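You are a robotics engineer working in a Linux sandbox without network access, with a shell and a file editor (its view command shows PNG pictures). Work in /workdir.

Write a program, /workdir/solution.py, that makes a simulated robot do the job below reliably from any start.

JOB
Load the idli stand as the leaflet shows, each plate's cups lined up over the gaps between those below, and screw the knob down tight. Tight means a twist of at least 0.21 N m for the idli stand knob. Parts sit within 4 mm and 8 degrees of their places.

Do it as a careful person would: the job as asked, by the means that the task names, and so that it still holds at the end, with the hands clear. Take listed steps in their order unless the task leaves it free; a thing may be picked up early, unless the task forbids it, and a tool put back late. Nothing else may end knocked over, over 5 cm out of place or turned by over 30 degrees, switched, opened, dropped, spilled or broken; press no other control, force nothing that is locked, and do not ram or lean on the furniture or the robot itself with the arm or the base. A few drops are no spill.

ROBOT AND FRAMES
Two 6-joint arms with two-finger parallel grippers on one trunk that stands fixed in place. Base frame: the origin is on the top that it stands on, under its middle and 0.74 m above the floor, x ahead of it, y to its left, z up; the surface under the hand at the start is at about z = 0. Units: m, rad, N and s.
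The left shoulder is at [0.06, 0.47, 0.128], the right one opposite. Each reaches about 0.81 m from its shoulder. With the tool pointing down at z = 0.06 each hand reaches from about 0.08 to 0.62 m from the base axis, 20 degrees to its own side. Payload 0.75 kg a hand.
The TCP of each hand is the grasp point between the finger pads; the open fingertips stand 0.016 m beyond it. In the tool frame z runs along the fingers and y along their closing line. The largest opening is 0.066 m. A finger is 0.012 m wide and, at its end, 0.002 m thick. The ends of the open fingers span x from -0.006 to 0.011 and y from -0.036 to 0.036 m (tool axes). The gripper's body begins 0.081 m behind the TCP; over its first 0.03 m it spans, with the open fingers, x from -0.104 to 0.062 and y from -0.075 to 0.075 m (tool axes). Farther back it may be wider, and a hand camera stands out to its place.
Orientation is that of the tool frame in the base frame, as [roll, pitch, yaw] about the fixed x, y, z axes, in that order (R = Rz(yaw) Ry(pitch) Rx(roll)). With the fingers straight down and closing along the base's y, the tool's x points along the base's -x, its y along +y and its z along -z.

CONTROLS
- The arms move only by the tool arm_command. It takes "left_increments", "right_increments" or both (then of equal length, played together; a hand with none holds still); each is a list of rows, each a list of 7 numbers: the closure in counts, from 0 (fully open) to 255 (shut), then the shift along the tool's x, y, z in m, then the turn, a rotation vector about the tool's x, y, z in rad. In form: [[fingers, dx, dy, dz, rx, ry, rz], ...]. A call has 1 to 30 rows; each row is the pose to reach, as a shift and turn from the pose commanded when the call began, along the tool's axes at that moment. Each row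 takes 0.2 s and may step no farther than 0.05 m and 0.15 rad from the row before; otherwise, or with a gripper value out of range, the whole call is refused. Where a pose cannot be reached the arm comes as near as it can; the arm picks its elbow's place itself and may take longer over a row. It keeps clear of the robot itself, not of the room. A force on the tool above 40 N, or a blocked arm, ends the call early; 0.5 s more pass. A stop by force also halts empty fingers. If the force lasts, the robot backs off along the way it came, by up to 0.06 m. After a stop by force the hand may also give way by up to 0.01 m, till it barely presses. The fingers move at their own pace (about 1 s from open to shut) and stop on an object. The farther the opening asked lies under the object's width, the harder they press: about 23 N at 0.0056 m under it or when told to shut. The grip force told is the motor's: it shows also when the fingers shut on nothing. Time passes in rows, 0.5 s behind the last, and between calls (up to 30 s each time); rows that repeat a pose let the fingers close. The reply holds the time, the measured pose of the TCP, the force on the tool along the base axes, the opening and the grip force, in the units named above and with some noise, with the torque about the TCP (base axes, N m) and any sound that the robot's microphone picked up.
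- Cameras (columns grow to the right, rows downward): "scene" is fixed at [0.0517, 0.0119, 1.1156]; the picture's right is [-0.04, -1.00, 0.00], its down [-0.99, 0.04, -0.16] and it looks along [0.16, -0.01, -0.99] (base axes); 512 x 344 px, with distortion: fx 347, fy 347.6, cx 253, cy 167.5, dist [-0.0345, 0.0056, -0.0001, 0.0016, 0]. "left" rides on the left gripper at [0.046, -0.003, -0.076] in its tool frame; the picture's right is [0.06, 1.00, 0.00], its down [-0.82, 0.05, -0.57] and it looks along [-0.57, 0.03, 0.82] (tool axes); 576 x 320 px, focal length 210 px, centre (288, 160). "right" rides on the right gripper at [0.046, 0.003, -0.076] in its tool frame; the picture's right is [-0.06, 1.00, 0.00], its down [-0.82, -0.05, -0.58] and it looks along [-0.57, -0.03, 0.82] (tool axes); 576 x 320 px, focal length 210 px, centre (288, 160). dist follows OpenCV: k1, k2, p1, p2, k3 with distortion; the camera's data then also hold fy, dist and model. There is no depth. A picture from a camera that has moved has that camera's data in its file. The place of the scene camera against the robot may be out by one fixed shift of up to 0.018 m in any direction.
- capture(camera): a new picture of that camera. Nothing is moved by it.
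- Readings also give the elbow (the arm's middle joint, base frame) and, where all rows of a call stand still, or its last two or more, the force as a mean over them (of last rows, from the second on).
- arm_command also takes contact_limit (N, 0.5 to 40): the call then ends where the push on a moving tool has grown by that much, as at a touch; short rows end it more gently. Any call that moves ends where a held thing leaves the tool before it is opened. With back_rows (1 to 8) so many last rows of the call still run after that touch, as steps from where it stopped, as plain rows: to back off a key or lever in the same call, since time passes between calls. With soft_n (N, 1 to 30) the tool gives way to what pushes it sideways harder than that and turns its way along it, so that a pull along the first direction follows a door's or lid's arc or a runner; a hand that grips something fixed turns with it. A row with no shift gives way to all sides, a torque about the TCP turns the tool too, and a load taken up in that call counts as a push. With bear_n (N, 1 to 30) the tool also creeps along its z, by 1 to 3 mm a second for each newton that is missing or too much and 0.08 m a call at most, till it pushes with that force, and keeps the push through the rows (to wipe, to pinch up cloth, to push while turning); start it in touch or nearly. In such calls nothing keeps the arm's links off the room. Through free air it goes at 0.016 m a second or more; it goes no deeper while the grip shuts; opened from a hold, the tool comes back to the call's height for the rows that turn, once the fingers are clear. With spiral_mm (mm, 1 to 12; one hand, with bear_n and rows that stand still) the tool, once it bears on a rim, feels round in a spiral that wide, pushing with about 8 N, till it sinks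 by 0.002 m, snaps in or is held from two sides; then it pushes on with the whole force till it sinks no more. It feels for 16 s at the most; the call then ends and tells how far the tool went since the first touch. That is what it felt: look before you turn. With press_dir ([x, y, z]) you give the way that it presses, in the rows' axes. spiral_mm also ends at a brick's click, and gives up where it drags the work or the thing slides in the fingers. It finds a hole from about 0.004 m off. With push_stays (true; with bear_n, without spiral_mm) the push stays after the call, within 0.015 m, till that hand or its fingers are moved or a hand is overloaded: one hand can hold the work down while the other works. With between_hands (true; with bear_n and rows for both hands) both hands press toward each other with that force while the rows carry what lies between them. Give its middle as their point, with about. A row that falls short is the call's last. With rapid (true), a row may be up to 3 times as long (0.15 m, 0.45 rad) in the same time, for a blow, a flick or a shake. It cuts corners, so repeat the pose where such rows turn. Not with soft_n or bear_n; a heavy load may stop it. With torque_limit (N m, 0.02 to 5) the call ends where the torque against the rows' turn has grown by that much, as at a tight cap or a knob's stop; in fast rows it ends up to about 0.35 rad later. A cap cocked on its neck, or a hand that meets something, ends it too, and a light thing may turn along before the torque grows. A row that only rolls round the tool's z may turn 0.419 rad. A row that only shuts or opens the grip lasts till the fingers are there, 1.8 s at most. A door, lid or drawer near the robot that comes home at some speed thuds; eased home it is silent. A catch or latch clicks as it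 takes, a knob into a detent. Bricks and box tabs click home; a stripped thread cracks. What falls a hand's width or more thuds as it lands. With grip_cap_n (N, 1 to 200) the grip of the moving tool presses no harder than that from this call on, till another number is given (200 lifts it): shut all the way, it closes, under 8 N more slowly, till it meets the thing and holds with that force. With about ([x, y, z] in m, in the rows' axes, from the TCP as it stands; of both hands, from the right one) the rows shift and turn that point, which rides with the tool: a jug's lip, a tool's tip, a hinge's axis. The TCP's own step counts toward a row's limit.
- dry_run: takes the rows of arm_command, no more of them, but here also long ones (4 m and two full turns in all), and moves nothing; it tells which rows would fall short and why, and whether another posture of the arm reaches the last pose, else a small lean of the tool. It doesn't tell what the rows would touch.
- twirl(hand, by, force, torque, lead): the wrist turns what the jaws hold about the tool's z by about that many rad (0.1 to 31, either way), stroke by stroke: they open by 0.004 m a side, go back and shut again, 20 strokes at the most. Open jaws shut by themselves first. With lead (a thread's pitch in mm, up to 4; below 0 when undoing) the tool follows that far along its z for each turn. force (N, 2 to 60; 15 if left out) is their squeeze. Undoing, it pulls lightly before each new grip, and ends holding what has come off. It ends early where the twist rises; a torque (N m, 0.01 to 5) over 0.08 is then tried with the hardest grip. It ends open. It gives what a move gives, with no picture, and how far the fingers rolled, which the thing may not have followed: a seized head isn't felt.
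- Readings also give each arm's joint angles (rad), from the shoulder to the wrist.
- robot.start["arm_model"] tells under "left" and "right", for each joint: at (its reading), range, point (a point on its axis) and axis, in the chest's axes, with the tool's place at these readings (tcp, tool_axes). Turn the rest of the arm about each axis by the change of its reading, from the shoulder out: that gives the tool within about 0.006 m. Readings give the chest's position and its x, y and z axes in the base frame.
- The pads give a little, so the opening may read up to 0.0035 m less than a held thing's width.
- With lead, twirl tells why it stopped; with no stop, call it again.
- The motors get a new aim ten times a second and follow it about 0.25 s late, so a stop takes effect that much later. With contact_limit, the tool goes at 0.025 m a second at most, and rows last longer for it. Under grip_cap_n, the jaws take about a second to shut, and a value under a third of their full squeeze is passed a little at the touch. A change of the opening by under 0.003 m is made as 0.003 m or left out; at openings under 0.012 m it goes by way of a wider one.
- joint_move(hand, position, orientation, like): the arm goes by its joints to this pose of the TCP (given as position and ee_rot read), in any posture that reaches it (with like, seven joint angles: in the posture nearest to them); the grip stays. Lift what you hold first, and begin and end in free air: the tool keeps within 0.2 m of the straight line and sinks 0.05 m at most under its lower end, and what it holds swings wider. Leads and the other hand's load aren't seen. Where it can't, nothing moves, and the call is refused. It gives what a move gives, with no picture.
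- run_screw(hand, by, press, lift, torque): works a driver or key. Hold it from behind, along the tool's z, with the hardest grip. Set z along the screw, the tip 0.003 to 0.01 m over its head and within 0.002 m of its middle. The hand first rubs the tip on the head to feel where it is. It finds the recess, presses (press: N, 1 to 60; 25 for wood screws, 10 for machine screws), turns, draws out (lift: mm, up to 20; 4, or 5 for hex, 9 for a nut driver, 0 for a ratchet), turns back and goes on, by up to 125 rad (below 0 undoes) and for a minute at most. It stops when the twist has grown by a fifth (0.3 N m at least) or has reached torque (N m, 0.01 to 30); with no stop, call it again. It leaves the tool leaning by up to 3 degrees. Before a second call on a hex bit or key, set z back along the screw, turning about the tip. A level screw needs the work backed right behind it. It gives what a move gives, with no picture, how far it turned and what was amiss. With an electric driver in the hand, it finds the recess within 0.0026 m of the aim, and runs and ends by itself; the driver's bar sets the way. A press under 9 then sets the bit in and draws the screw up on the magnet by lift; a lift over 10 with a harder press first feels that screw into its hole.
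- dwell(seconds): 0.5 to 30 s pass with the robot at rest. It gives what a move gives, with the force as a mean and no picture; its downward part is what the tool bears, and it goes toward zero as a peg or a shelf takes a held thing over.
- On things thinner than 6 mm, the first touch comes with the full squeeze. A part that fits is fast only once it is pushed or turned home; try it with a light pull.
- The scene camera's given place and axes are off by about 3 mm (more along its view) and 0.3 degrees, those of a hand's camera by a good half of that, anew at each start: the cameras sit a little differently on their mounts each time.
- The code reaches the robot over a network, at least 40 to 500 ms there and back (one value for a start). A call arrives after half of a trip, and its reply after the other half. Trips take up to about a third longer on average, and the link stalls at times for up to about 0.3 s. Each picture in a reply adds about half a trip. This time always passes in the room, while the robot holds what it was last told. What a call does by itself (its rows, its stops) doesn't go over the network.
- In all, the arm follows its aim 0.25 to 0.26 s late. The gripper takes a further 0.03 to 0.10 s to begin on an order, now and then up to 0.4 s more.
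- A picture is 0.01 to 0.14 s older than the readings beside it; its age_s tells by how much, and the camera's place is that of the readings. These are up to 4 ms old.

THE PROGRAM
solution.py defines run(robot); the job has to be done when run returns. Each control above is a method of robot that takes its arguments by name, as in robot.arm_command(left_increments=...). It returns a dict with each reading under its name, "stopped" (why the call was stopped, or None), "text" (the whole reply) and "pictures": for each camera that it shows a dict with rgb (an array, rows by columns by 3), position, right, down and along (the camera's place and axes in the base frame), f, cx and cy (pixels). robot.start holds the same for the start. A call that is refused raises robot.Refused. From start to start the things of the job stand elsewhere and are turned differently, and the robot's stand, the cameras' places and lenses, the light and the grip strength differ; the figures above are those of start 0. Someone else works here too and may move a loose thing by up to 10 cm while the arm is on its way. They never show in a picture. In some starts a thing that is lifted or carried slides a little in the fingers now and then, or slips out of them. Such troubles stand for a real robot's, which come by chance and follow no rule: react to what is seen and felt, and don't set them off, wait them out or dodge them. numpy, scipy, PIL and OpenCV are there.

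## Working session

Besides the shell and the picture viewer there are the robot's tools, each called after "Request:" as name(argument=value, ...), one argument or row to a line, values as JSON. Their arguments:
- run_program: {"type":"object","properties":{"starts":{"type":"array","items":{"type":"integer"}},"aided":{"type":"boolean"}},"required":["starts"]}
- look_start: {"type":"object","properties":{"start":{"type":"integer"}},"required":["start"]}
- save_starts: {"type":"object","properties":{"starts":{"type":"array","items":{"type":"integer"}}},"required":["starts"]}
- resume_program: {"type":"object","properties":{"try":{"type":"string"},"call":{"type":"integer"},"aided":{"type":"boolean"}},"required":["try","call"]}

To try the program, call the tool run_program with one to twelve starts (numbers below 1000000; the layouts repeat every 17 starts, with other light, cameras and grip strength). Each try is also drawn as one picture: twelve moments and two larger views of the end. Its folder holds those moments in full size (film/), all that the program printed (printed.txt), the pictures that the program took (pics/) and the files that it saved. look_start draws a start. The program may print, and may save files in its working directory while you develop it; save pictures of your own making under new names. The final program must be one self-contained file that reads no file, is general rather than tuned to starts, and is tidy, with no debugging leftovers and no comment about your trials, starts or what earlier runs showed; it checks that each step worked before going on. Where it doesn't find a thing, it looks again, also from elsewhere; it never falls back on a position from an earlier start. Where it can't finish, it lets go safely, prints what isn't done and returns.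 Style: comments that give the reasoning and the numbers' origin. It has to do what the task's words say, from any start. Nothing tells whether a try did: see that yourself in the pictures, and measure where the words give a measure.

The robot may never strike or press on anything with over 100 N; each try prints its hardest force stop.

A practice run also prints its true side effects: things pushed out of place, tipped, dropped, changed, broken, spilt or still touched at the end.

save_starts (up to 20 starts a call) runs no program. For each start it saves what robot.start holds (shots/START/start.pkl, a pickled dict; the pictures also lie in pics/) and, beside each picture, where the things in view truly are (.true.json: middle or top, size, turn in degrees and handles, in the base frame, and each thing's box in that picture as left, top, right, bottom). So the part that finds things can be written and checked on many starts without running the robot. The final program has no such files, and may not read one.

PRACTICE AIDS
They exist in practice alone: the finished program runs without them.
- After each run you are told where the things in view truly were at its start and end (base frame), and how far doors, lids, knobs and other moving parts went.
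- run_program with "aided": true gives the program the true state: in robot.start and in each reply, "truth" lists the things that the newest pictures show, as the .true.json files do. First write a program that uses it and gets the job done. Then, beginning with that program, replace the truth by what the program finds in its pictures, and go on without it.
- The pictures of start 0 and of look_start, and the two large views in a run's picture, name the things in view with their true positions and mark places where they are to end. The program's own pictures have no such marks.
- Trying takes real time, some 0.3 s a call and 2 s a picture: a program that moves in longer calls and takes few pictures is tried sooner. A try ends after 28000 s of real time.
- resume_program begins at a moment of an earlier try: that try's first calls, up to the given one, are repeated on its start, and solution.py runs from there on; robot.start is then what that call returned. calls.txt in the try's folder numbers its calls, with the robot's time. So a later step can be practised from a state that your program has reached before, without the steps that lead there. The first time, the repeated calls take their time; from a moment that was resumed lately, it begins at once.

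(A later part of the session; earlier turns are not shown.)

```bash
cd /workdir && ls && wc -l src/* && cat dev/build.sh && cat dev/wrap.py && cat dev/x4.py
```

```text
__pycache__
dev
pics
runs
shots
solution.py
src
start0
v
  195 src/a_geom.py
  360 src/b_see.py
  203 src/c_arm.py
  102 src/d_find.py
  127 src/e_plan.py
  169 src/f_scene.py
  543 src/g_job.py
 1699 total
#!/bin/bash
# build.sh [extra files...]: dev build; build.sh final: clean build
cd /workdir
if [ "$1" = final ]; then cat src/[0a-y]_*.py > solution.py; else cat src/[0a-y]_*.py "$@" dev/wrap.py > solution.py; fi
python -m py_compile solution.py && wc -l solution.py


# ======================================================================== development wrapper
import pickle, time, traceback, os
np.set_printoptions(precision=2, suppress=True, linewidth=220)
KIND={'idli stand':'stand','plate spacer':'spacer','filled idli plate':'plate','locking collar':'collar','idli stand knob':'knob'}
LOG=open('trace.txt','w'); REC=[]; ST={'n':0,'pic':0,'t':0,'truth':[],'mis':[]}
def L(*a): print(f"[{ST['n']} {ST['t']:.0f}]",*a,file=LOG,flush=True)
class Proxy:
    def __init__(s,r): s.r=r; s.start=r.start; s.Refused=r.Refused; REC.append(('start',{},r.start))
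    def __getattr__(s,name):
        def call(**kw):
            ST['n']+=1
            try: out=getattr(s.r,name)(**kw)
            except s.r.Refused as e:
                L('REFUSED',name,e); REC.append((name,kw,str(e))); raise
            ST['t']=out.get('time',ST['t'])
            if out.get('truth'): ST['truth']=out['truth']
            o=dict(out)
            if o.get('pictures'): o['pictures']={c:{**p,'rgb':cv2.imencode('.png',p['rgb'])[1]} for c,p in o['pictures'].items()}
            REC.append((name,kw,o))
            extra=[l for l in out.get('text','').split('\n') if not l.startswith(('left','right','chest','time','stops so far'))]
            if name!='capture' and any(extra): L('TEXT',name,extra)
            return out
        return call
def hook(cls,name,after=None,before=None):
    f=getattr(cls,name)
    def g(*a,**k):
        if before: before(*a,**k)
        r=f(*a,**k)
        if after: after(r,*a,**k)
        return r
    setattr(cls,name,g)
def F(arm): return np.array(arm.reply[arm.side+'_contact_force'])
def TR(kind,near=None):
    T=[t for t in ST['truth'] if KIND.get(t['name'])==kind]
    if not T: return ''
    t=min(T,key=lambda t:np.linalg.norm(np.array(t['centre'])-near)) if near is not None else T[0]
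    return f"<{kind} {t['centre'][:2]} z{t['foot_top_z'][0]} y{t['yaw']} t{t['tilt']}>"
def HT(arm): return TR(arm.held.kind,arm.part[:3,3]+UP*HEIGHT[arm.held.kind]/2) if arm.held else ''
def _step(r,arm,tool): t=arm.tool; L('  step',arm.side[0],'z %.1f'%(tool[2,3]*1e3),'miss',(t-tool)[:3,3]*1e3,turn_vector(t[:3,:3]@tool[:3,:3].T)/DEG,'F',F(arm),'w %.1f'%(arm.width*1e3),HT(arm))
hook(Arm,'step',_step)
hook(Arm,'move',lambda r,arm,*t,**k: L(' move',arm.side[0],t[-1][:3,3]*1e3,'miss',(arm.tool-t[-1])[:3,3]*1e3,'q',arm.chain.joints(arm.read),HT(arm)))
hook(Arm,'fingers',lambda r,arm,o: L(' fingers',arm.side[0],'%.3f'%o,'w %.1f'%(arm.width*1e3),'f',arm.reply[arm.side+'_finger_force']))
def _roll(ok,arm,angle,*a,**k):
    r=arm.reply; s=arm.side; rod=ST['job'].rod
    T=sorted([t for t in ST['truth'] if np.hypot(t['centre'][0]-rod[0],t['centre'][1]-rod[1])<.03 and t['name']!='plate spacer'],key=lambda t:t['foot_top_z'][0])
    L(' roll %.2f'%angle,ok,(arm.tool[:3,3]*1e3).round(1),F(arm),'T',r[s+'_ft_torque'][2],'w',r[s+'_width'],'q5',r[s+'_joint angles'][-1],'aim %.3f'%arm.chain.joints(arm.aim)[5],' | '.join(f"{KIND[t['name']][:2]} {t['centre'][:2] if t['name']=='idli stand' else t['foot_top_z'][0]} y{t['yaw']:.0f}"+(f" t{t['tilt']}" if t['tilt'] else '') for t in T))
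hook(Arm,'roll',_roll)
def overlay(view,rgb,cs,label,sc=1.5):
    im=cv2.resize(rgb[:,:,::-1],None,fx=sc,fy=sc,interpolation=cv2.INTER_CUBIC)
    for c,col in cs:
        if len(c.rows):
            for u in c.lay(np.zeros(6))[0]: cv2.circle(im,tuple(int(x) for x in np.round(((u+.5)*sc-.5)*8)),5,col,-1,cv2.LINE_AA,3)
    im=np.ascontiguousarray(im[::-1,::-1]); cv2.putText(im,label,(5,18),0,.6,(0,255,255),2); return im
_vi=View.__init__
def _view(s,picture,*a,**k): _vi(s,picture,*a,**k); s.rgb=picture['rgb']; s.n=ST['n']; ST['view']=s
View.__init__=_view
os.makedirs('ov',exist_ok=True)
_obs=World.observe
def obs(W,view,things):
    job=ST['job']; t0=W.true(view.side,view.read,view.load)[0]; P0=[W.place(t) for t in things]
    seen,miss=_obs(W,view,things)
    if not hasattr(view,'ov'):
        t1=W.true(view.side,view.read,view.load)[0]; cam=W.camera(view)
        def nm(t):
            c=Contour(view,t,inverse(cam)@W.pose(t))
            if len(c.rows): align([c],np.eye(6)*1e-12)
            d=np.linalg.norm(W.place(t)-P0[things.index(t)])*1e3
            return t.kind[:2]+'*'*t.mounted+'%.0f'%(c.support*100)+('(%.1f)'%d if d>0.7 else '')
        L(' look' if W is job.world else ' watch',view.side[0],'dtool',(t1-t0)[:3,3]*1e3,'seen',' '.join(map(nm,seen)),'missed',' '.join(map(nm,miss)))
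        view.ov=[(Contour(view,t,inverse(cam)@W.pose(t)),(0,255,0) if t in seen else (0,0,255)) for t in seen+miss]
        cv2.imwrite(f'ov/{view.n:04d}.jpg',overlay(view,view.rgb,view.ov,f'{view.n} {view.side} L{len(job.stack)}'))
    return seen,miss
World.observe=obs
_cg=Job.check_grip
def cg(job,arm,*a,**k):
    g0=arm.grip; n0=ST['n']
    try: return _cg(job,arm,*a,**k)
    finally:
        if arm.held and ST['n']>n0:
            view=ST['view']; c=Contour(view,arm.held,arm.grip); d=inverse(g0)@arm.grip
            align([c],np.eye(6)*1e-12); inh=inverse(arm.tool)@arm.camera@arm.grip
            L(' grip',arm.held.kind,'d',d[:3,3]*1e3,turn_vector(d[:3,:3])/DEG,'support %.2f n %d'%(c.support,len(c.rows)),'in tool',inh[:3,3]*1e3,'axis',inh[:3,2],'w %.1f'%(arm.width*1e3),'tilt %.1f'%(np.arccos(min(arm.part[2,2],1))/DEG),HT(arm))
            cv2.imwrite(f'ov/{view.n:04d}.jpg',overlay(view,view.rgb,getattr(view,'ov',[])+[(c,(255,0,255))],f'{view.n} {arm.side} L{len(job.stack)} grip'))
Job.check_grip=cg
def state(job):
    W=job.world
    L('STATE',' | '.join(f"{t.kind}{'*'*(t in job.stack)} {(W.place(t)*1e3).round(1)} {W.yaw(t)/DEG%90:.1f}" for t in W.things))
    if ST['truth']: L('TRUTH',' | '.join(f"{KIND[t['name']]} {t['centre'][:2]} {t['foot_top_z'][0]} y{t['yaw']%90} t{t['tilt']}" for t in ST['truth'] if t['name'] in KIND))
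def save(job,tag):
    rs=[a.robot for a in job.arms]
    for a in job.arms: a.robot=None; a.reply={k:v for k,v in a.reply.items() if k!='pictures'}
    pickle.dump(({k:v for k,v in job.__dict__.items() if k not in('world','arms','parked','stand','stack')},
        {k:v for k,v in job.world.__dict__.items() if k not in('chains','things')},{s:c.__dict__ for s,c in job.world.chains.items()},[t.__dict__ for t in job.world.things],
        [{**{k:v for k,v in a.__dict__.items() if k not in('world','chain','held')},'held':job.world.things.index(a.held) if a.held else None} for a in job.arms],
        [job.arms.index(a) for a in job.parked],job.world.things.index(job.stand) if job.stand else None,[job.world.things.index(t) for t in job.stack]),open(f'state_{ST["n"]:04d}_{tag}.pkl','wb'))
    for a,r in zip(job.arms,rs): a.robot=r
def restore(robot,blob):
    J,Wd,C,T,A,P,S,K=pickle.loads(blob)
    def mk(cls,d): o=cls.__new__(cls); o.__dict__.update(d); return o
    W=mk(World,Wd); W.chains={s:mk(Chain,d) for s,d in C.items()}; W.things=[mk(Thing,{**Thing(d['kind'],0).__dict__,**d}) for d in T]
    job=mk(Job,J); job.world=W; job.arms=[mk(Arm,{**d,'robot':robot,'world':W,'chain':W.chains[d['side']],'held':None if d['held'] is None else W.things[d['held']]}) for d in A]
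    job.parked=[job.arms[k] for k in P]; job.stand=None if S is None else W.things[S]; job.stack=[W.things[k] for k in K]; ST['job']=job
    return job
hook(Scene,'__init__',None,lambda job,r: ST.update(job=job))
for n in ('survey','seat','shift_stand','set_down'): hook(Job,n,lambda r,job,*a,**k: state(job),lambda job,*a,n=n,**k: L(n.upper(),len(job.stack),*([a[0]*1e3] if n=='shift_stand' else [a[1]*1e3] if n=='set_down' else [])))
hook(Job,'thread',None,lambda job,*a: L('THREAD',len(job.stack)))
hook(Job,'screw_down',lambda r,job,*a,**k: state(job),lambda job,*a: (L('SCREW'),save(job,'screw')))
hook(Job,'advance',None,lambda job,*a: save(job,'advance') if len(job.stack) in(9,) or not job.surveyed and job.stand else None)
hook(Job,'close_on',None,lambda job,thing,way,*a,**k: L('TAKE',len(job.stack),way.arm.side,thing.kind,job.world.place(thing)*1e3,'heading %.0f lean %.0f merit %.2f'%(wrap(way.heading)/DEG,way.lean/DEG,way.merit)))
hook(Job,'stroke',lambda r,job,arm,*a: L('STROKE twist %.3f knob'%r,job.world.place(job.stack[-1])*1e3,'yaw %.1f'%(job.world.yaw(job.marker)/DEG)))
hook(Job,'recover',None,lambda job: (L('RECOVER'),state(job),save(job,'recover')))
hook(Mishap,'__init__',lambda r,s,*a: (L('MISHAP',*a),ST['mis'].append(f"{ST['n']}:{a[0][:60]}")))
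_run=globals().get('run') or (lambda robot: Job(robot).work())
def run(robot):
    t0=time.time()
    try: _run(Proxy(robot))
    except SystemExit: pass
    except Exception: L(traceback.format_exc()); print(traceback.format_exc()[-300:])
    L('END real %.0f cpu %.0f'%(time.time()-t0,time.process_time())); pickle.dump(REC,open('rec.pkl','wb'))
    print('calls',ST['n'],'t',ST['t'],'level',len(ST['job'].stack),'tight',ST['job'].tight)

def run(robot):
    job=Job(robot); job.survey(); W=job.world; rng=np.random.default_rng(int(abs(job.rod[0])*1e5)+1)
    for thing in [t for t in job.loose() if t.kind in('spacer','knob')]:
        try:
            room=job.room(0,[thing]); way=job.best_way(thing,W.pose(thing),room,[LEAN*(thing.kind!='knob')])
            if way.merit<.2: way=job.best_way(thing,W.pose(thing),room,[LEAN])
            if way.merit<.2: continue
            arm=way.arm; p0=W.place(thing); job.take(thing,way); arm.step(shifted(arm.tool,UP*.012)); arm.move(shifted(arm.tool,UP*.02))
            poses=arm.path(arm.aim,arm.to_read(aloft(arm.tool))); k=next(i for i,p in enumerate(poses) if p[2,3]>rng.uniform(.08,.13))
            rows=[[255 if i<k else 90,*map(float,s[:3,3]),*map(float,turn_vector(s[:3,:3]))] for i,p in enumerate(poses) for s in [inverse(arm.aim)@p]]
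            arm.reply=robot.arm_command(**{arm.side+'_increments':rows}); arm.held=None; arm.opening=.066; arm.regain(); arm.fingers(.066); arm.rise(); robot.dwell(seconds=3); robot.capture(camera='scene')
            W.things.remove(thing)
        except Mishap: job.recover()
    save(job,'dropped')
    for outlooks in job.ROUNDS:
        for arm in job.arms:
            job.hand_over(arm)
            for o in outlooks: job.go_to_outlook(arm,o); job.look(arm)
    job.hand_over(); robot.capture(camera='scene'); save(job,'surveyed')
    T=[t for t in ST['truth'] if KIND.get(t['name']) in('spacer','knob')]; log=[]
    for t in T:
        if t['tilt']<3 and rng.random()<.6: continue
        th=Thing(KIND[t['name']],None); p=np.array(t['centre'])*[1,1,0]; job.barred=[]
        for k in range(3):
            try:
                way=job.best_way(th,frame(p+UP*.045),job.room(0))
                if way.merit<=0: break
                tool=grasp(th.kind,p+UP*.045,way.heading,way.lean); arm=way.arm
                job.barred+=[grasp(th.kind,p+UP*.045,way.heading+d*DEG,way.lean) for d in range(-45,46,15)]
                job.hand_over(arm); arm.opening=.066; arm.move(aloft(tool),polar=True); arm.move(tool); job.look(arm); log.append((ST['n'],t)); arm.rise()
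            except Mishap: job.recover()
    job.hand_over(); save(job,'end'); pickle.dump(log,open('close.pkl','wb'))
```

```bash
cd /workdir && cat src/a_geom.py src/b_see.py src/c_arm.py
```

```text
import copy
from collections import Counter, namedtuple
from itertools import product

import cv2
import numpy as np

MM = 1e-3
DEG = np.pi / 180
UP = np.array([0.0, 0.0, 1.0])
QUARTER = np.pi / 2
ALL_ROUND = np.arange(24) * 15 * DEG

# ---------------------------------------------------------------- the parts
# Sizes measured in close-up pictures. A part's frame lies on its axis, at the
# level where it would touch the table.
HEIGHT = {"spacer": 17 * MM, "collar": 9 * MM, "plate": 27 * MM, "knob": 26 * MM, "stand": 162 * MM}
RADIUS = {"spacer": 9.5 * MM, "collar": 14.2 * MM, "plate": 83 * MM, "knob": 16.4 * MM, "stand": 60.3 * MM}
HUB_RADIUS = 10 * MM
SHEET = 14 * MM           # top of a plate's sheet, and of the batter
CUP_RING, CUP_RADIUS = 46.6 * MM, 28.5 * MM
BORE, CHAMFER = 4.3 * MM, 1.0 * MM
FOOT = 3.6 * MM           # thickness of the stand's disc
ROD_RADIUS, THREAD_RADIUS, THREAD_LENGTH = 3.7 * MM, 4.0 * MM, 14 * MM
COUNTERBORE = 5.5 * MM    # the knob slips this far over the rod before its thread begins
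# The parts that can topple when they fall, as cylinders (radius, from, to), and the tilts at which they come to rest.
# The knob has a head and a neck; at 58 degrees it leans on both.
BARRELS = {"spacer": np.array([[9.5, 0, 17]]) * MM, "knob": np.array([[15.7, 9.5, 25], [10, 1.5, 9.5]]) * MM}
TILTS = {"spacer": (QUARTER,), "knob": (58 * DEG, QUARTER, 138 * DEG, np.pi)}


# ----------------------------------------------------------------- geometry
def turn(vector):
    return cv2.Rodrigues(np.asarray(vector, float))[0]


def turn_vector(matrix):
    sine = 0.5 * np.array([matrix[2, 1] - matrix[1, 2], matrix[0, 2] - matrix[2, 0], matrix[1, 0] - matrix[0, 1]])
    size = np.linalg.norm(sine)
    return sine * np.arctan2(size, (np.trace(matrix) - 1) / 2) / max(size, 1e-12)


def frame(position=(0, 0, 0), axes=None):
    pose = np.eye(4)
    pose[:3, 3] = position
    if axes is not None:
        pose[:3, :3] = axes
    return pose


def twist(six):
    """Pose from a shift and a rotation vector."""
    return frame(six[:3], turn(six[3:]))


def spin(axis, angle):
    return frame(axes=turn(np.eye(3)[axis] * angle))


def inverse(pose):
    return frame(-pose[:3, :3].T @ pose[:3, 3], pose[:3, :3].T)


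def squared_up(pose):
    """The nearest pose with exactly square axes; rounding errors would otherwise grow from step to step."""
    left, _, right = np.linalg.svd(pose[:3, :3])
    return frame(pose[:3, 3], left @ right)


def alike(pose, other):
    return np.linalg.norm((pose - other)[:3, 3]) < 15 * MM and np.linalg.norm(turn_vector(pose.T[:3, :3] @ other[:3, :3])) < 0.2


def carry(pose, points):
    return points @ pose[:3, :3].T + pose[:3, 3]


def shifted(pose, shift):
    return frame(shift) @ pose


def adjoint(pose):
    """Takes a small twist given in `pose`'s frame into the frame that `pose` is given in."""
    out = np.zeros((6, 6))
    out[:3, :3] = out[3:, 3:] = pose[:3, :3]
    out[:3, 3:] = np.cross(pose[:3, 3], pose[:3, :3].T).T
    return out


def wrap(angle, period=2 * np.pi):
    return (angle + period / 2) % period - period / 2


def unit(angle):
    angle = np.asarray(angle, float)
    return np.stack([np.cos(angle), np.sin(angle), 0 * angle], -1)


def attitude(heading, lean):
    """Tool axes with the fingers leaning from straight down toward `heading`, the camera behind them."""
    return (spin(2, heading) @ spin(1, np.pi - lean))[:3, :3]


def upright(place, yaw):
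    return frame(place, turn(UP * yaw))


def resting(kind, tilt):
    """The pose of a part with its top tilted toward x, as it rests on the table with its main barrel over the origin."""
    if not tilt:
        return frame()
    middle = BARRELS[kind][0, 1:].mean()
    height = max(radius * np.sin(tilt) + (middle - z) * np.cos(tilt) for radius, *ends in BARRELS[kind] for z in ends)
    return frame(UP * height) @ spin(1, tilt) @ frame(-UP * middle)


def heading_of(tool):
    return np.arctan2(-tool[0, 1], tool[1, 1])


def yaw_of(pose):
    return np.arctan2(pose[1, 0], pose[0, 0])


def read_pose(reply, side):
    roll, pitch, yaw = reply[side + "_ee_rot"]
    return frame(reply[side + "_position"]) @ spin(2, yaw) @ spin(1, pitch) @ spin(0, roll)


def camera_pose(picture):
    axes = np.column_stack([picture["right"], picture["down"], picture["along"]])
    return squared_up(frame(picture["position"], axes))


# --------------------------------------------------------------- arm model
class Chain:
    """Kinematics of one arm: as its motors read it, and as it truly is for given error terms."""

    AXES = (2, 1, 1, 2, 1, 2)
    # Spreads of the error terms. The joints' zero offsets make up the stated
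    # 2 to 6 degrees; the mount's spread is the stated one.
    SPREAD = np.concatenate([
        [0.012, 0.012, 0.015, 0.03, 0.03, 0.03],          # joint zeros
        [0.003] * 3 + [0.008] * 3,                        # foot of the arm
        ([0.0004] * 3 + [0.0015] * 3) * 5,                # links
        [0.0015] * 3 + [0.004] * 3,                       # camera mount
        [0.02] * 4,                                       # sag under its own weight, rad per m of lever
        [0.01] * 4,                                       # more sag under a plate
    ])

    def __init__(self, start, side):
        model = start["arm_model"][side]
        points = np.array(model["point"]) + start["chest position"]
        tcp = np.array(model["tcp"]) + start["chest position"]
        self.shoulder = points[1]
        self.upper = np.linalg.norm(points[3] - points[1])
        self.fore = np.linalg.norm(points[5] - points[3])
        self.hand = np.linalg.norm(tcp - points[5])
        self.mount = inverse(read_pose(start, side)) @ camera_pose(start["pictures"][side])

    def joints(self, pose):
        """Bearing, upper arm's slope, elbow's bend (0 is straight), forearm roll, wrist bend, hand roll."""
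        to_wrist = pose[:3, 3] - self.hand * pose[:3, 2] - self.shoulder
        span = np.linalg.norm(to_wrist)
        cosine = (span ** 2 - self.upper ** 2 - self.fore ** 2) / (2 * self.upper * self.fore)
        elbow = np.arccos(np.clip(cosine, -1, 1))
        bearing = np.arctan2(to_wrist[1], to_wrist[0])
        slope = np.arccos(to_wrist[2] / span) - np.arctan2(self.fore * np.sin(elbow),
                                                           self.upper + self.fore * np.cos(elbow))
        wrist = (turn(UP * bearing) @ turn([0, slope + elbow, 0])).T @ pose[:3, :3]
        return np.array([bearing, slope, elbow, np.arctan2(wrist[1, 2], wrist[0, 2]),
                         np.arccos(np.clip(wrist[2, 2], -1, 1)), np.arctan2(wrist[2, 1], -wrist[2, 0])])

    def links(self, angles, faults=np.zeros((6, 6))):
        """The frame ahead of each joint, then the tool's."""
        pose, out = frame(self.shoulder), []
        for axis, angle, fault, length in zip(self.AXES, angles, faults, (0, self.upper, self.fore, 0, 0, self.hand)):
            out.append(pose @ twist(fault))
            pose = out[-1] @ spin(axis, angle) @ frame(UP * length)
        return out + [pose]

    def true(self, read, errors, load):
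        """True tool and camera poses for a read pose, and the camera's twist (base frame) per error term."""
        angles = self.joints(read)
        weight_at = read[:3, 3] - 0.1 * read[:3, 2]
        levers = np.zeros((6, 8))
        for j, link in enumerate(self.links(angles)[1:5], 1):
            for k, point in ((j - 1, weight_at), (j + 3, read[:3, 3])):
                levers[j, k] = -np.cross(link[:3, self.AXES[j]], point - link[:3, 3])[2]
        levers[:, 4:] *= load
        links = self.links(angles + errors[:6] + levers @ errors[48:], errors[6:42].reshape(6, 6))
        camera = links[6] @ self.mount @ twist(errors[42:48])
        moves = [adjoint(link) for link in links[:6]]
        by_joint = np.column_stack([move[:, 3 + axis] for move, axis in zip(moves, self.AXES)])
        return links[6], camera, np.hstack([by_joint, *moves, adjoint(camera), by_joint @ levers])


# ----------------------------------------------------------------- pictures
# Corners of one finger in the tool frame: x, distance outward from its pad, z.
FINGER = np.array([[-4.5, 0, 16.5], [8, 0, 16.5], [-4.5, 3, 16.5], [8, 3, 16.5], [29, 0, -50], [27, 16, -45],
                   [-18, 0, -66], [-18, 25, -66], [36, 0, -66], [36, 25, -60]]) * MM


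class View:
    """One picture of a hand camera, with the pose that the motors read for it."""

    def __init__(self, picture, side, chain, width, load):
        self.side, self.load = side, load
        self.read = camera_pose(picture) @ inverse(chain.mount)
        self.focal = picture["f"]
        self.centre = np.array([picture["cx"], picture["cy"]]) - 0.5
        # The square root evens out the grain between dark and bright areas.
        self.colour = cv2.GaussianBlur(np.sqrt(picture["rgb"].astype(np.float32) / 255), (0, 0), 0.6)
        self.gray = self.colour.mean(axis=2)
        self.red = 2 * (self.colour[..., 0] - self.colour[..., 1])
        self.free = np.zeros(self.gray.shape, np.uint8)
        self.free[3:-3, 3:-3] = 1
        for sign in (-1, 1):
            corners = (FINGER + [0, width / 2, 0]) * [1, sign, 1]
            pixels = self.project(carry(inverse(chain.mount), corners)).astype(np.int32)
            cv2.fillConvexPoly(self.free, cv2.convexHull(pixels), 0)
        self.free = cv2.erode(self.free, np.ones((7, 7), np.uint8))
        self.blinds = []     # discs that hide what is behind them: (pose in the camera's frame, radius)

    def project(self, points):
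        pixels = points[..., :2] / np.maximum(points[..., 2:], 5 * MM) * self.focal + self.centre
        return np.clip(pixels, -1e4, 1e4)

    def sees(self, points):
        pixels = self.project(points)
        seen = (points[..., 2] > 0.02) & (sample(self.free, pixels, cv2.INTER_NEAREST) > 0)
        for disc, radius in self.blinds:
            middle, normal = disc[:3, 3], disc[:3, 2]
            share = (middle @ normal) / (points @ normal + 1e-9)
            inside = np.linalg.norm(points * share[..., None] - middle, axis=-1) < radius
            seen &= ~(inside & (share > 0) & (share < 1) & (abs((points - middle) @ normal) > 6 * MM))
        return seen


def sample(image, pixels, how=cv2.INTER_LINEAR):
    grid = pixels.astype(np.float32).reshape(-1, pixels.shape[-2], 2)
    return cv2.remap(image, grid, None, how).reshape(pixels.shape[:-1] + image.shape[2:])


def outline(thing, eye, focal):
    """Points on the edges that a part shows to an eye: rows of place, direction, outward direction, polarity.

    Polarity 1 means brighter inside, -1 darker inside, 0 either way.
    """
    kind, covered, mounted, rows = thing.kind, thing.covered, thing.mounted, []

    def circle(radius, z, polarity, half=0, at=(0, 0, 0)):
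        to_eye = eye - at - UP * z
        count = int(np.clip(2 * np.pi * radius * focal / np.linalg.norm(to_eye) / 3.5, 10, 56))
        out = unit(np.arctan2(to_eye[1], to_eye[0]) + (np.arange(count) + 0.5) * 2 * np.pi / count)
        out = out[half * (out @ to_eye - radius) >= 0]      # half: 1 the near side, -1 the far side
        rows.append(np.column_stack([out * radius + at + UP * z, np.cross(UP, out), out, np.full(len(out), polarity)]))

    def flanks(radius, low, high, polarity):
        away = np.hypot(eye[0], eye[1])
        if away < 2 * radius or high <= low:
            return
        count = int(np.clip((high - low) * away * focal / np.sum((eye - UP * high) ** 2) / 3.5, 2, 24))
        for sign in (-1, 1):
            out = unit(np.arctan2(eye[1], eye[0]) + sign * np.arccos(radius / away))
            rows.append(np.array([[*(out * radius + UP * z), *UP, *out, polarity]
                                  for z in np.linspace(low, high, count)]))

    def bore(top):
        circle(BORE + CHAMFER, top, -1, 1)
        if not mounted:
            circle(BORE, top - CHAMFER, -1, -1)

    radius, top = RADIUS[kind], HEIGHT[kind]
    close = np.linalg.norm(eye - UP * top) < 0.2     # from farther off the small edges blur into each other
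    if thing.tilt and close:
        # The silhouette of its barrels. The knob's neck ends in brass, which shows only against the red.
        for radius, low, high in BARRELS[kind]:
            if kind == "knob" and eye[2] < low < 2 * MM:
                circle(radius - 0.5 * MM, low, -1, 1)
                circle(radius - 0.5 * MM, 0, -1, -1)
            else:
                circle(radius, low, 1, np.sign(eye[2] - low))
            circle(radius, high, 1, np.sign(high - eye[2]))
            flanks(radius, low + 2 * MM, high - 2 * MM, 1)
        edges = np.vstack(rows)
        rays = edges[:, :3] + np.linspace(-0.03, 0.03, 31)[:, None, None] * (eye - edges[:, :3]) / np.linalg.norm(eye)
        inside = [(np.hypot(rays[..., 0], rays[..., 1]) < radius - MM) & (rays[..., 2] > low) & (rays[..., 2] < high)
                  for radius, low, high in BARRELS[kind]]
        rows[:] = [edges[np.any(inside, axis=(0, 1)) == (edges[:, 9] < 0)]]
    elif thing.tilt:
        pass
    elif kind == "plate":
        for cup in unit(np.arange(4) * QUARTER):
            circle(CUP_RADIUS, SHEET, 1, at=cup * CUP_RING)
        circle(radius, SHEET, 1, -1)
        if close and not covered:
            bore(top)
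            circle(HUB_RADIUS, top, 0, -1)
            flanks(HUB_RADIUS, SHEET + 2 * MM, top - 2 * MM, 0)
    elif kind == "stand":
        if covered < 40 * MM:
            circle(radius, FOOT, 1)
        flanks(THREAD_RADIUS, max(covered, top - THREAD_LENGTH) + MM, top - 2 * MM, 0)
        flanks(ROD_RADIUS, max(covered + 6 * MM, top - 0.07), top - THREAD_LENGTH - 3 * MM, 0)
    elif kind == "knob":
        # Eight lobes; this is their mean radius, and that of the flat top.
        circle(14.8 * MM, top - 1.5 * MM, 1, -1)
        circle(15.3 * MM, 9.5 * MM, 1, 1)
        flanks(15.8 * MM, 11 * MM, top - 4 * MM, 1)
    elif not covered:
        # Steel is brighter than the table, but may be darker than a plate behind it.
        if close or not mounted:
            circle(radius, top, not mounted, -1)
            circle(radius - 0.2 * MM, top, not mounted, 1)
        if close:
            bore(top)
            flanks(radius, 2 * MM, top - 2 * MM, 0)
            circle(radius, 0, 0, 1)
    return np.vstack(rows) if rows else np.zeros((0, 10))


class Contour:
    """A part's outline laid over a picture, for a pose given in the camera's frame."""

    def __init__(self, view, thing, pose):
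        self.view, self.kind, self.pose = view, thing.kind, pose
        self.image = view.red if thing.kind == "knob" else view.gray
        rows = outline(thing, inverse(pose)[:3, 3], view.focal)
        self.total = len(rows)
        self.rows = rows[view.sees(carry(pose, rows[:, :3]))] if len(rows) else rows
        self.support = 0.0     # the share of these points that have found an edge
        self.needed = 0.4 if thing.kind == "stand" else 0.5
        # The knob's lobes stand a millimetre out of the circle that is taken for it. In pixels:
< truncated lines 335-459 >
...e of a hand is degrees off, but in a way that a few constant
    terms describe. Every picture of things of known size on the flat table
    refines those terms along with the places.
    """

    def __init__(self, chains):
        self.chains, size = chains, len(Chain.SPREAD)
        self.terms = {side: slice(k * size, (k + 1) * size) for k, side in enumerate(chains)}
        self.mean = np.zeros(size * len(chains))
        self.cov = np.diag(np.tile(Chain.SPREAD, len(chains)) ** 2)
        self.things = []

    def add(self, kind, place, spread, on=None):
        self.things.append(Thing(kind, len(self.mean)))
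        self.mean, self.cov = np.pad(self.mean, (0, 4)), np.pad(self.cov, (0, 4))
        self.put(self.things[-1], place, spread, on)
        return self.things[-1]

    def put(self, thing, place, spread, on=None):
        """Sets a thing's x, y, z and yaw anew; with `on`, its x and y go with those of that thing."""
        own = slice(thing.index, thing.index + 4)
        keep = np.eye(len(self.mean))
        keep[own] = 0
        if on:
            keep[thing.index:thing.index + 2, on.index:on.index + 2] = np.eye(2)
        self.mean[own] = place
        self.cov = keep @ self.cov @ keep.T
        self.cov[own, own] += np.diag(np.square(spread))

    def loosen(self, things, spread):
        """Allows for the things having moved, together, by about this x, y, z and yaw."""
        for axis, amount in enumerate(spread):
            where = [thing.index + axis for thing in things]
            self.cov[np.ix_(where, where)] += amount ** 2

    def place(self, thing):
        return self.mean[thing.index:thing.index + 3].copy()

    def yaw(self, thing):
        return self.mean[thing.index + 3]

    def foot(self, thing):
        return upright(self.place(thing), self.yaw(thing))

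    def pose(self, thing):
        return self.foot(thing) @ resting(thing.kind, thing.tilt)

    def turn_to(self, thing, yaw):
        self.mean[thing.index + 3] = yaw

    def all(self, kind):
        return [thing for thing in self.things if thing.kind == kind]

    def apart(self, thing, place):
        return np.linalg.norm((self.place(thing) - place)[:2])

    def true(self, side, read, load):
        return self.chains[side].true(read, self.mean[self.terms[side]], load)

    def camera(self, view):
        return self.true(view.side, view.read, view.load)[1]

    def observe(self, view, things):
        """Takes in a picture. Returns the things that it confirms, and those that it should show but doesn't."""
        _, camera, by_term = self.true(view.side, view.read, view.load)
        missed, entries = [], []
        for thing in things:
            pose = inverse(camera) @ self.pose(thing)
            contour = Contour(view, thing, pose)
            height = (camera[2, 3] - self.place(thing)[2] - SHEET) / np.linalg.norm(pose[:3, 3])
            # Far or grazing views add bias rather than knowledge.
            fair = thing.kind == "stand" or height > 0.2 and len(contour.rows) >= 0.3 * contour.total
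            if fair and len(contour.rows) >= 8 and np.linalg.norm(pose[:3, 3]) < 0.6:
                entries.append((thing, contour))
        while entries:
            gain = np.zeros((6 * len(entries), len(self.mean)))
            by_camera = np.vstack([-adjoint(inverse(contour.pose)) for _, contour in entries])
            gain[:, self.terms[view.side]] = by_camera @ adjoint(inverse(camera)) @ by_term
            for k, (thing, _) in enumerate(entries):
                by_place = adjoint(inverse(self.pose(thing)) @ frame(self.place(thing)))
                gain[6 * k:6 * k + 6, thing.index:thing.index + 4] = by_place[:, [0, 1, 2, 5]]
            # What the terms leave unexplained in a camera's pose, and the bias of one outline's fit.
            stray = np.diag(np.repeat([0.25 * MM, 0.0012], 3) ** 2)
            bias = np.diag(np.tile(np.repeat([0.2 * MM, 0.002], 3), len(entries)) ** 2)
            prior = gain @ self.cov @ gain.T + by_camera @ stray @ by_camera.T + bias
            motion, posterior = align([contour for _, contour in entries], prior)
            worst = min(entries, key=lambda entry: entry[1].support - entry[1].needed)
            if worst[1].support < worst[1].needed:
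                entries.remove(worst)
                missed.append(worst[0])
                continue
            blend = np.linalg.solve(prior, gain @ self.cov).T
            self.mean = self.mean + blend @ motion
            self.cov = self.cov - blend @ (prior - posterior) @ blend.T
            self.cov = (self.cov + self.cov.T) / 2
            break
        return [thing for thing, _ in entries], missed


# ----------------------------------------------------------------- the arms
class Mishap(Exception):
    """A step did not work out. The job takes a fresh look and goes on from what it finds."""


class Arm:
    """Moves one hand to true poses. Commands and readings are in the motors' terms; the world translates."""

    FULL_OPENING = 0.066
    # How far a command must lead each joint, going up and going down in angle, before
    # friction lets it follow (rad). Gravity makes the two unequal. The values are on
    # the low side, so as not to overshoot; every small step corrects them.
    LEAD = {1: np.array([1, -3, -1, 3, 2, 3]) * 1e-3, -1: np.array([-1.5, -34, -12, -4, -7, -4]) * 1e-3}
    SLACK = np.array([0.8, 2.5, 4, 6, 6, 6]) * 1e-3          # a joint is not reversed for less: it jitters as much
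    MORE_LEAD = np.array([5, 28, 14, 14, 10, 12]) * 1e-3     # the most that friction adds to that in any posture
    STOPS = np.array([3.0, 1.39, 2.88, 3.0, 2.17, 3.0])      # just short of the joints' ends, which would end a call
    STIFFNESS = {1: 160, 2: 350}                             # of shoulder and elbow, N m a radian

    def __init__(self, robot, side, world):
        self.robot, self.side, self.world, self.chain = robot, side, world, world.chains[side]
        self.reply = robot.start
        self.opening = self.FULL_OPENING
        self.lead, self.way = dict(self.LEAD), np.ones(6)
        self.held = None     # the thing in the fingers
        self.grip = None     # and its pose in the camera's frame
        self.aim = self.read
        self.regain()

    @property
    def read(self):
        return read_pose(self.reply, self.side)

    @property
    def width(self):
        return self.reply[self.side + "_width"]

    @property
    def twist(self):
        """The torque against a clockwise turn of an upright hand, with the wrist's own friction in it."""
        return -self.read[:3, 2] @ self.reply[self.side + "_ft_torque"]

    @property
    def rolled(self):
        """The last joint's commanded angle."""
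        return self.chain.joints(self.aim)[5]

    @property
    def load(self):
        return float(bool(self.held) and self.held.kind in ("plate", "stand"))

    @property
    def tool(self):
        return self.world.true(self.side, self.read, self.load)[0]

    @property
    def camera(self):
        return self.world.true(self.side, self.read, self.load)[1]

    @property
    def part(self):
        """The true pose of the held thing."""
        return self.camera @ self.grip

    def holding(self, part):
        """The tool pose that gives the held thing this pose."""
        return part @ inverse(self.part) @ self.tool

    def to_read(self, tool):
        """The reading at which the tool truly has this pose."""
        read = tool
        for _ in range(4):
            read = read @ inverse(self.world.true(self.side, read, self.load)[0]) @ tool
        return read

    def regain(self):
        """Rows count from the commanded pose, which is unknown after a stop. An absolute move sets it anew."""
        self.aim = self.read
        try:
            self.reply = self.robot.joint_move(hand=self.side, position=self.reply[self.side + "_position"],
                                               orientation=self.reply[self.side + "_ee_rot"],
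                                               like=self.reply[self.side + "_joint angles"])
        except self.robot.Refused:
            pass     # then the reading is the best guess, good to about a centimetre

    def play(self, poses):
        counts = int(round(255 * (1 - self.opening / self.FULL_OPENING)))
        for first in range(0, len(poses), 30):
            steps = [inverse(self.aim) @ pose for pose in poses[first:first + 30]]
            rows = [[counts, *map(float, step[:3, 3]), *map(float, turn_vector(step[:3, :3]))] for step in steps]
            try:
                self.reply = self.robot.arm_command(**{self.side + "_increments": rows})
            except self.robot.Refused as refusal:
                raise Mishap(f"the {self.side} arm refused a move: {refusal}") from refusal
            self.aim = squared_up(self.aim @ steps[-1])
            # Friction leaves the tool up to 3 cm off its command; more means that it has fallen short.
            short = "out of reach" in self.reply["text"] or np.linalg.norm((self.read - self.aim)[:3, 3]) > 0.05
            if self.reply["stopped"] or short:
                reason = self.reply["stopped"] or "it fell short"
                self.regain()
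                raise Mishap(f"the {self.side} arm stopped: {reason}")

    def fingers(self, opening):
        self.opening = opening
        self.play([self.aim] * 3)

    def roll(self, angle, pace=0.21):
        """Turns the last joint alone, by `pace` a row."""
        # In calls of under half a turn, beyond which a rotation vector would be ambiguous.
        calls = int(abs(angle) / 2.6) + 1
        count = int(abs(angle) / calls / pace) + 1
        for _ in range(calls):
            rows = [self.aim @ spin(2, angle * share) for share in np.arange(1, count + 1) / count / calls]
            self.play(rows + rows[-1:] * 2)

    def press(self, newtons):
        """Adds this much downward push. Done joint by joint, since a lower pose would also push sideways."""
        angles = self.chain.joints(self.aim)
        links = self.chain.links(angles)
        for j, stiffness in self.STIFFNESS.items():
            angles[j] += newtons * np.linalg.norm((links[6] - links[j])[:2, 3]) / stiffness
        self.play(self.path(self.aim, self.chain.links(angles)[6]))

    def fits(self, kind):
        """Whether the shut fingers stand as wide as such a part. The pads give by up to 3.5 mm."""
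        return -5.5 * MM < self.width - GRIP_WIDTH[kind] < 4 * MM

    def path(self, start, goal, polar=False):
        """Rows from one pose to another: straight, or swung round the shoulder so as to keep clear of it."""
        hub, ends = frame(self.chain.shoulder), []
        for pose in (start, goal):
            bearing = polar * np.arctan2(*(pose - hub)[1::-1, 3])
            local = spin(2, -bearing) @ inverse(hub) @ pose
            # The heading is taken the way round that passes the arm's own direction, not the wrist's stop.
            heading = polar * heading_of(local)
            ends.append((bearing, heading, local[:3, 3], turn(-UP * heading) @ local[:3, :3]))
        (bearing, heading, first, axes), (last_bearing, last_heading, last, last_axes) = ends
        swing, veer, tip = last_bearing - bearing, last_heading - heading, turn_vector(last_axes @ axes.T)
        length = np.hypot(np.linalg.norm(last - first), swing * max(first[0], last[0]))
        # Rows may be 0.05 m and 0.15 rad long, of which the friction's lead takes up to a third.
        # The ends are eased, which makes the middle rows 1.57 times the mean.
        count = int(1.57 * max(length / 0.028, np.hypot(np.linalg.norm(tip), swing + veer) / 0.1)) + 1
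        return [hub @ spin(2, bearing + share * swing)
                @ frame(first + share * (last - first), turn(UP * (heading + share * veer)) @ turn(share * tip) @ axes)
                for share in (1 - np.cos(np.pi * np.arange(1, count + 1) / count)) / 2]

    def follow(self, poses):
        """Goes through read poses, each joint commanded past its goal by the lag that friction gives it."""
        at, rows = self.chain.joints(self.read), [self.aim]
        for pose in poses:
            want = self.chain.joints(pose)
            self.way = np.where(wrap(want - at) * self.way < -self.SLACK, -self.way, self.way)
            at = np.where(wrap(want - at) * self.way > 0, want, at)
            angles = want + np.where(self.way > 0, self.lead[1], self.lead[-1])
            row = self.chain.links(np.clip(angles, -self.STOPS, self.STOPS))[6]
            step = inverse(rows[-1]) @ row
            fits = np.linalg.norm(step[:3, 3]) < 0.048 and np.linalg.norm(turn_vector(step[:3, :3])) < 0.145
            rows += [row] if fits else self.path(rows[-1], row)
        self.play(rows[1:] + rows[-1:] * 2)     # two rows at rest let the arm catch up

    def move(self, *tools, polar=False):
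        """Goes through true tool poses in free air, to within some millimetres."""
        poses = [self.read]
        for tool in tools:
            poses += self.path(poses[-1], self.to_read(tool), polar)
        self.lead = dict(self.LEAD)
        self.follow(poses[1:])

    def rise(self):
        if aloft(self.tool)[2, 3] > self.tool[2, 3] + 0.01:
            self.move(aloft(self.tool))

    def step(self, tool):
        """A short move that also learns the friction here, and so ends within about a millimetre."""
        goal = self.to_read(tool)
        want = self.chain.joints(goal)
        need = wrap(want - self.chain.joints(self.read))
        self.follow(self.path(self.read, goal))
        left = wrap(want - self.chain.joints(self.read))
        for sign, usual in self.LEAD.items():
            # Half of what is left over is learnt, the rest being jitter. The bound keeps the lead
            # from winding up against something that blocks the tool.
            lead = self.lead[sign] + 0.5 * left * (self.way == sign) * (need * sign > 0)
            self.lead[sign] = usual + np.clip(lead - usual, -self.MORE_LEAD, self.MORE_LEAD)

    def settle(self, tool, across=0.8 * MM, along=1.2 * MM, tries=8):
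        """Steps until the tool is this near its goal sideways and in height. Returns the two misses."""
        for _ in range(tries):
            self.step(tool)
            miss = (self.tool - tool)[:3, 3]
            if np.hypot(*miss[:2]) < across and abs(miss[2]) < along:
                break
        return np.hypot(*miss[:2]), abs(miss[2])

    def look(self):
        picture = self.robot.capture(camera=self.side)["pictures"][self.side]
        view = View(picture, self.side, self.chain, self.width, self.load)
        if self.held:
            kind = self.held.kind
            view.blinds.append((self.grip @ frame(UP * SHEET), RADIUS[kind] + 3 * MM) if kind == "plate" else
                               (frame(carry(self.grip, UP * HEIGHT[kind] / 2)), RADIUS[kind] + 6 * MM))
        return view
```

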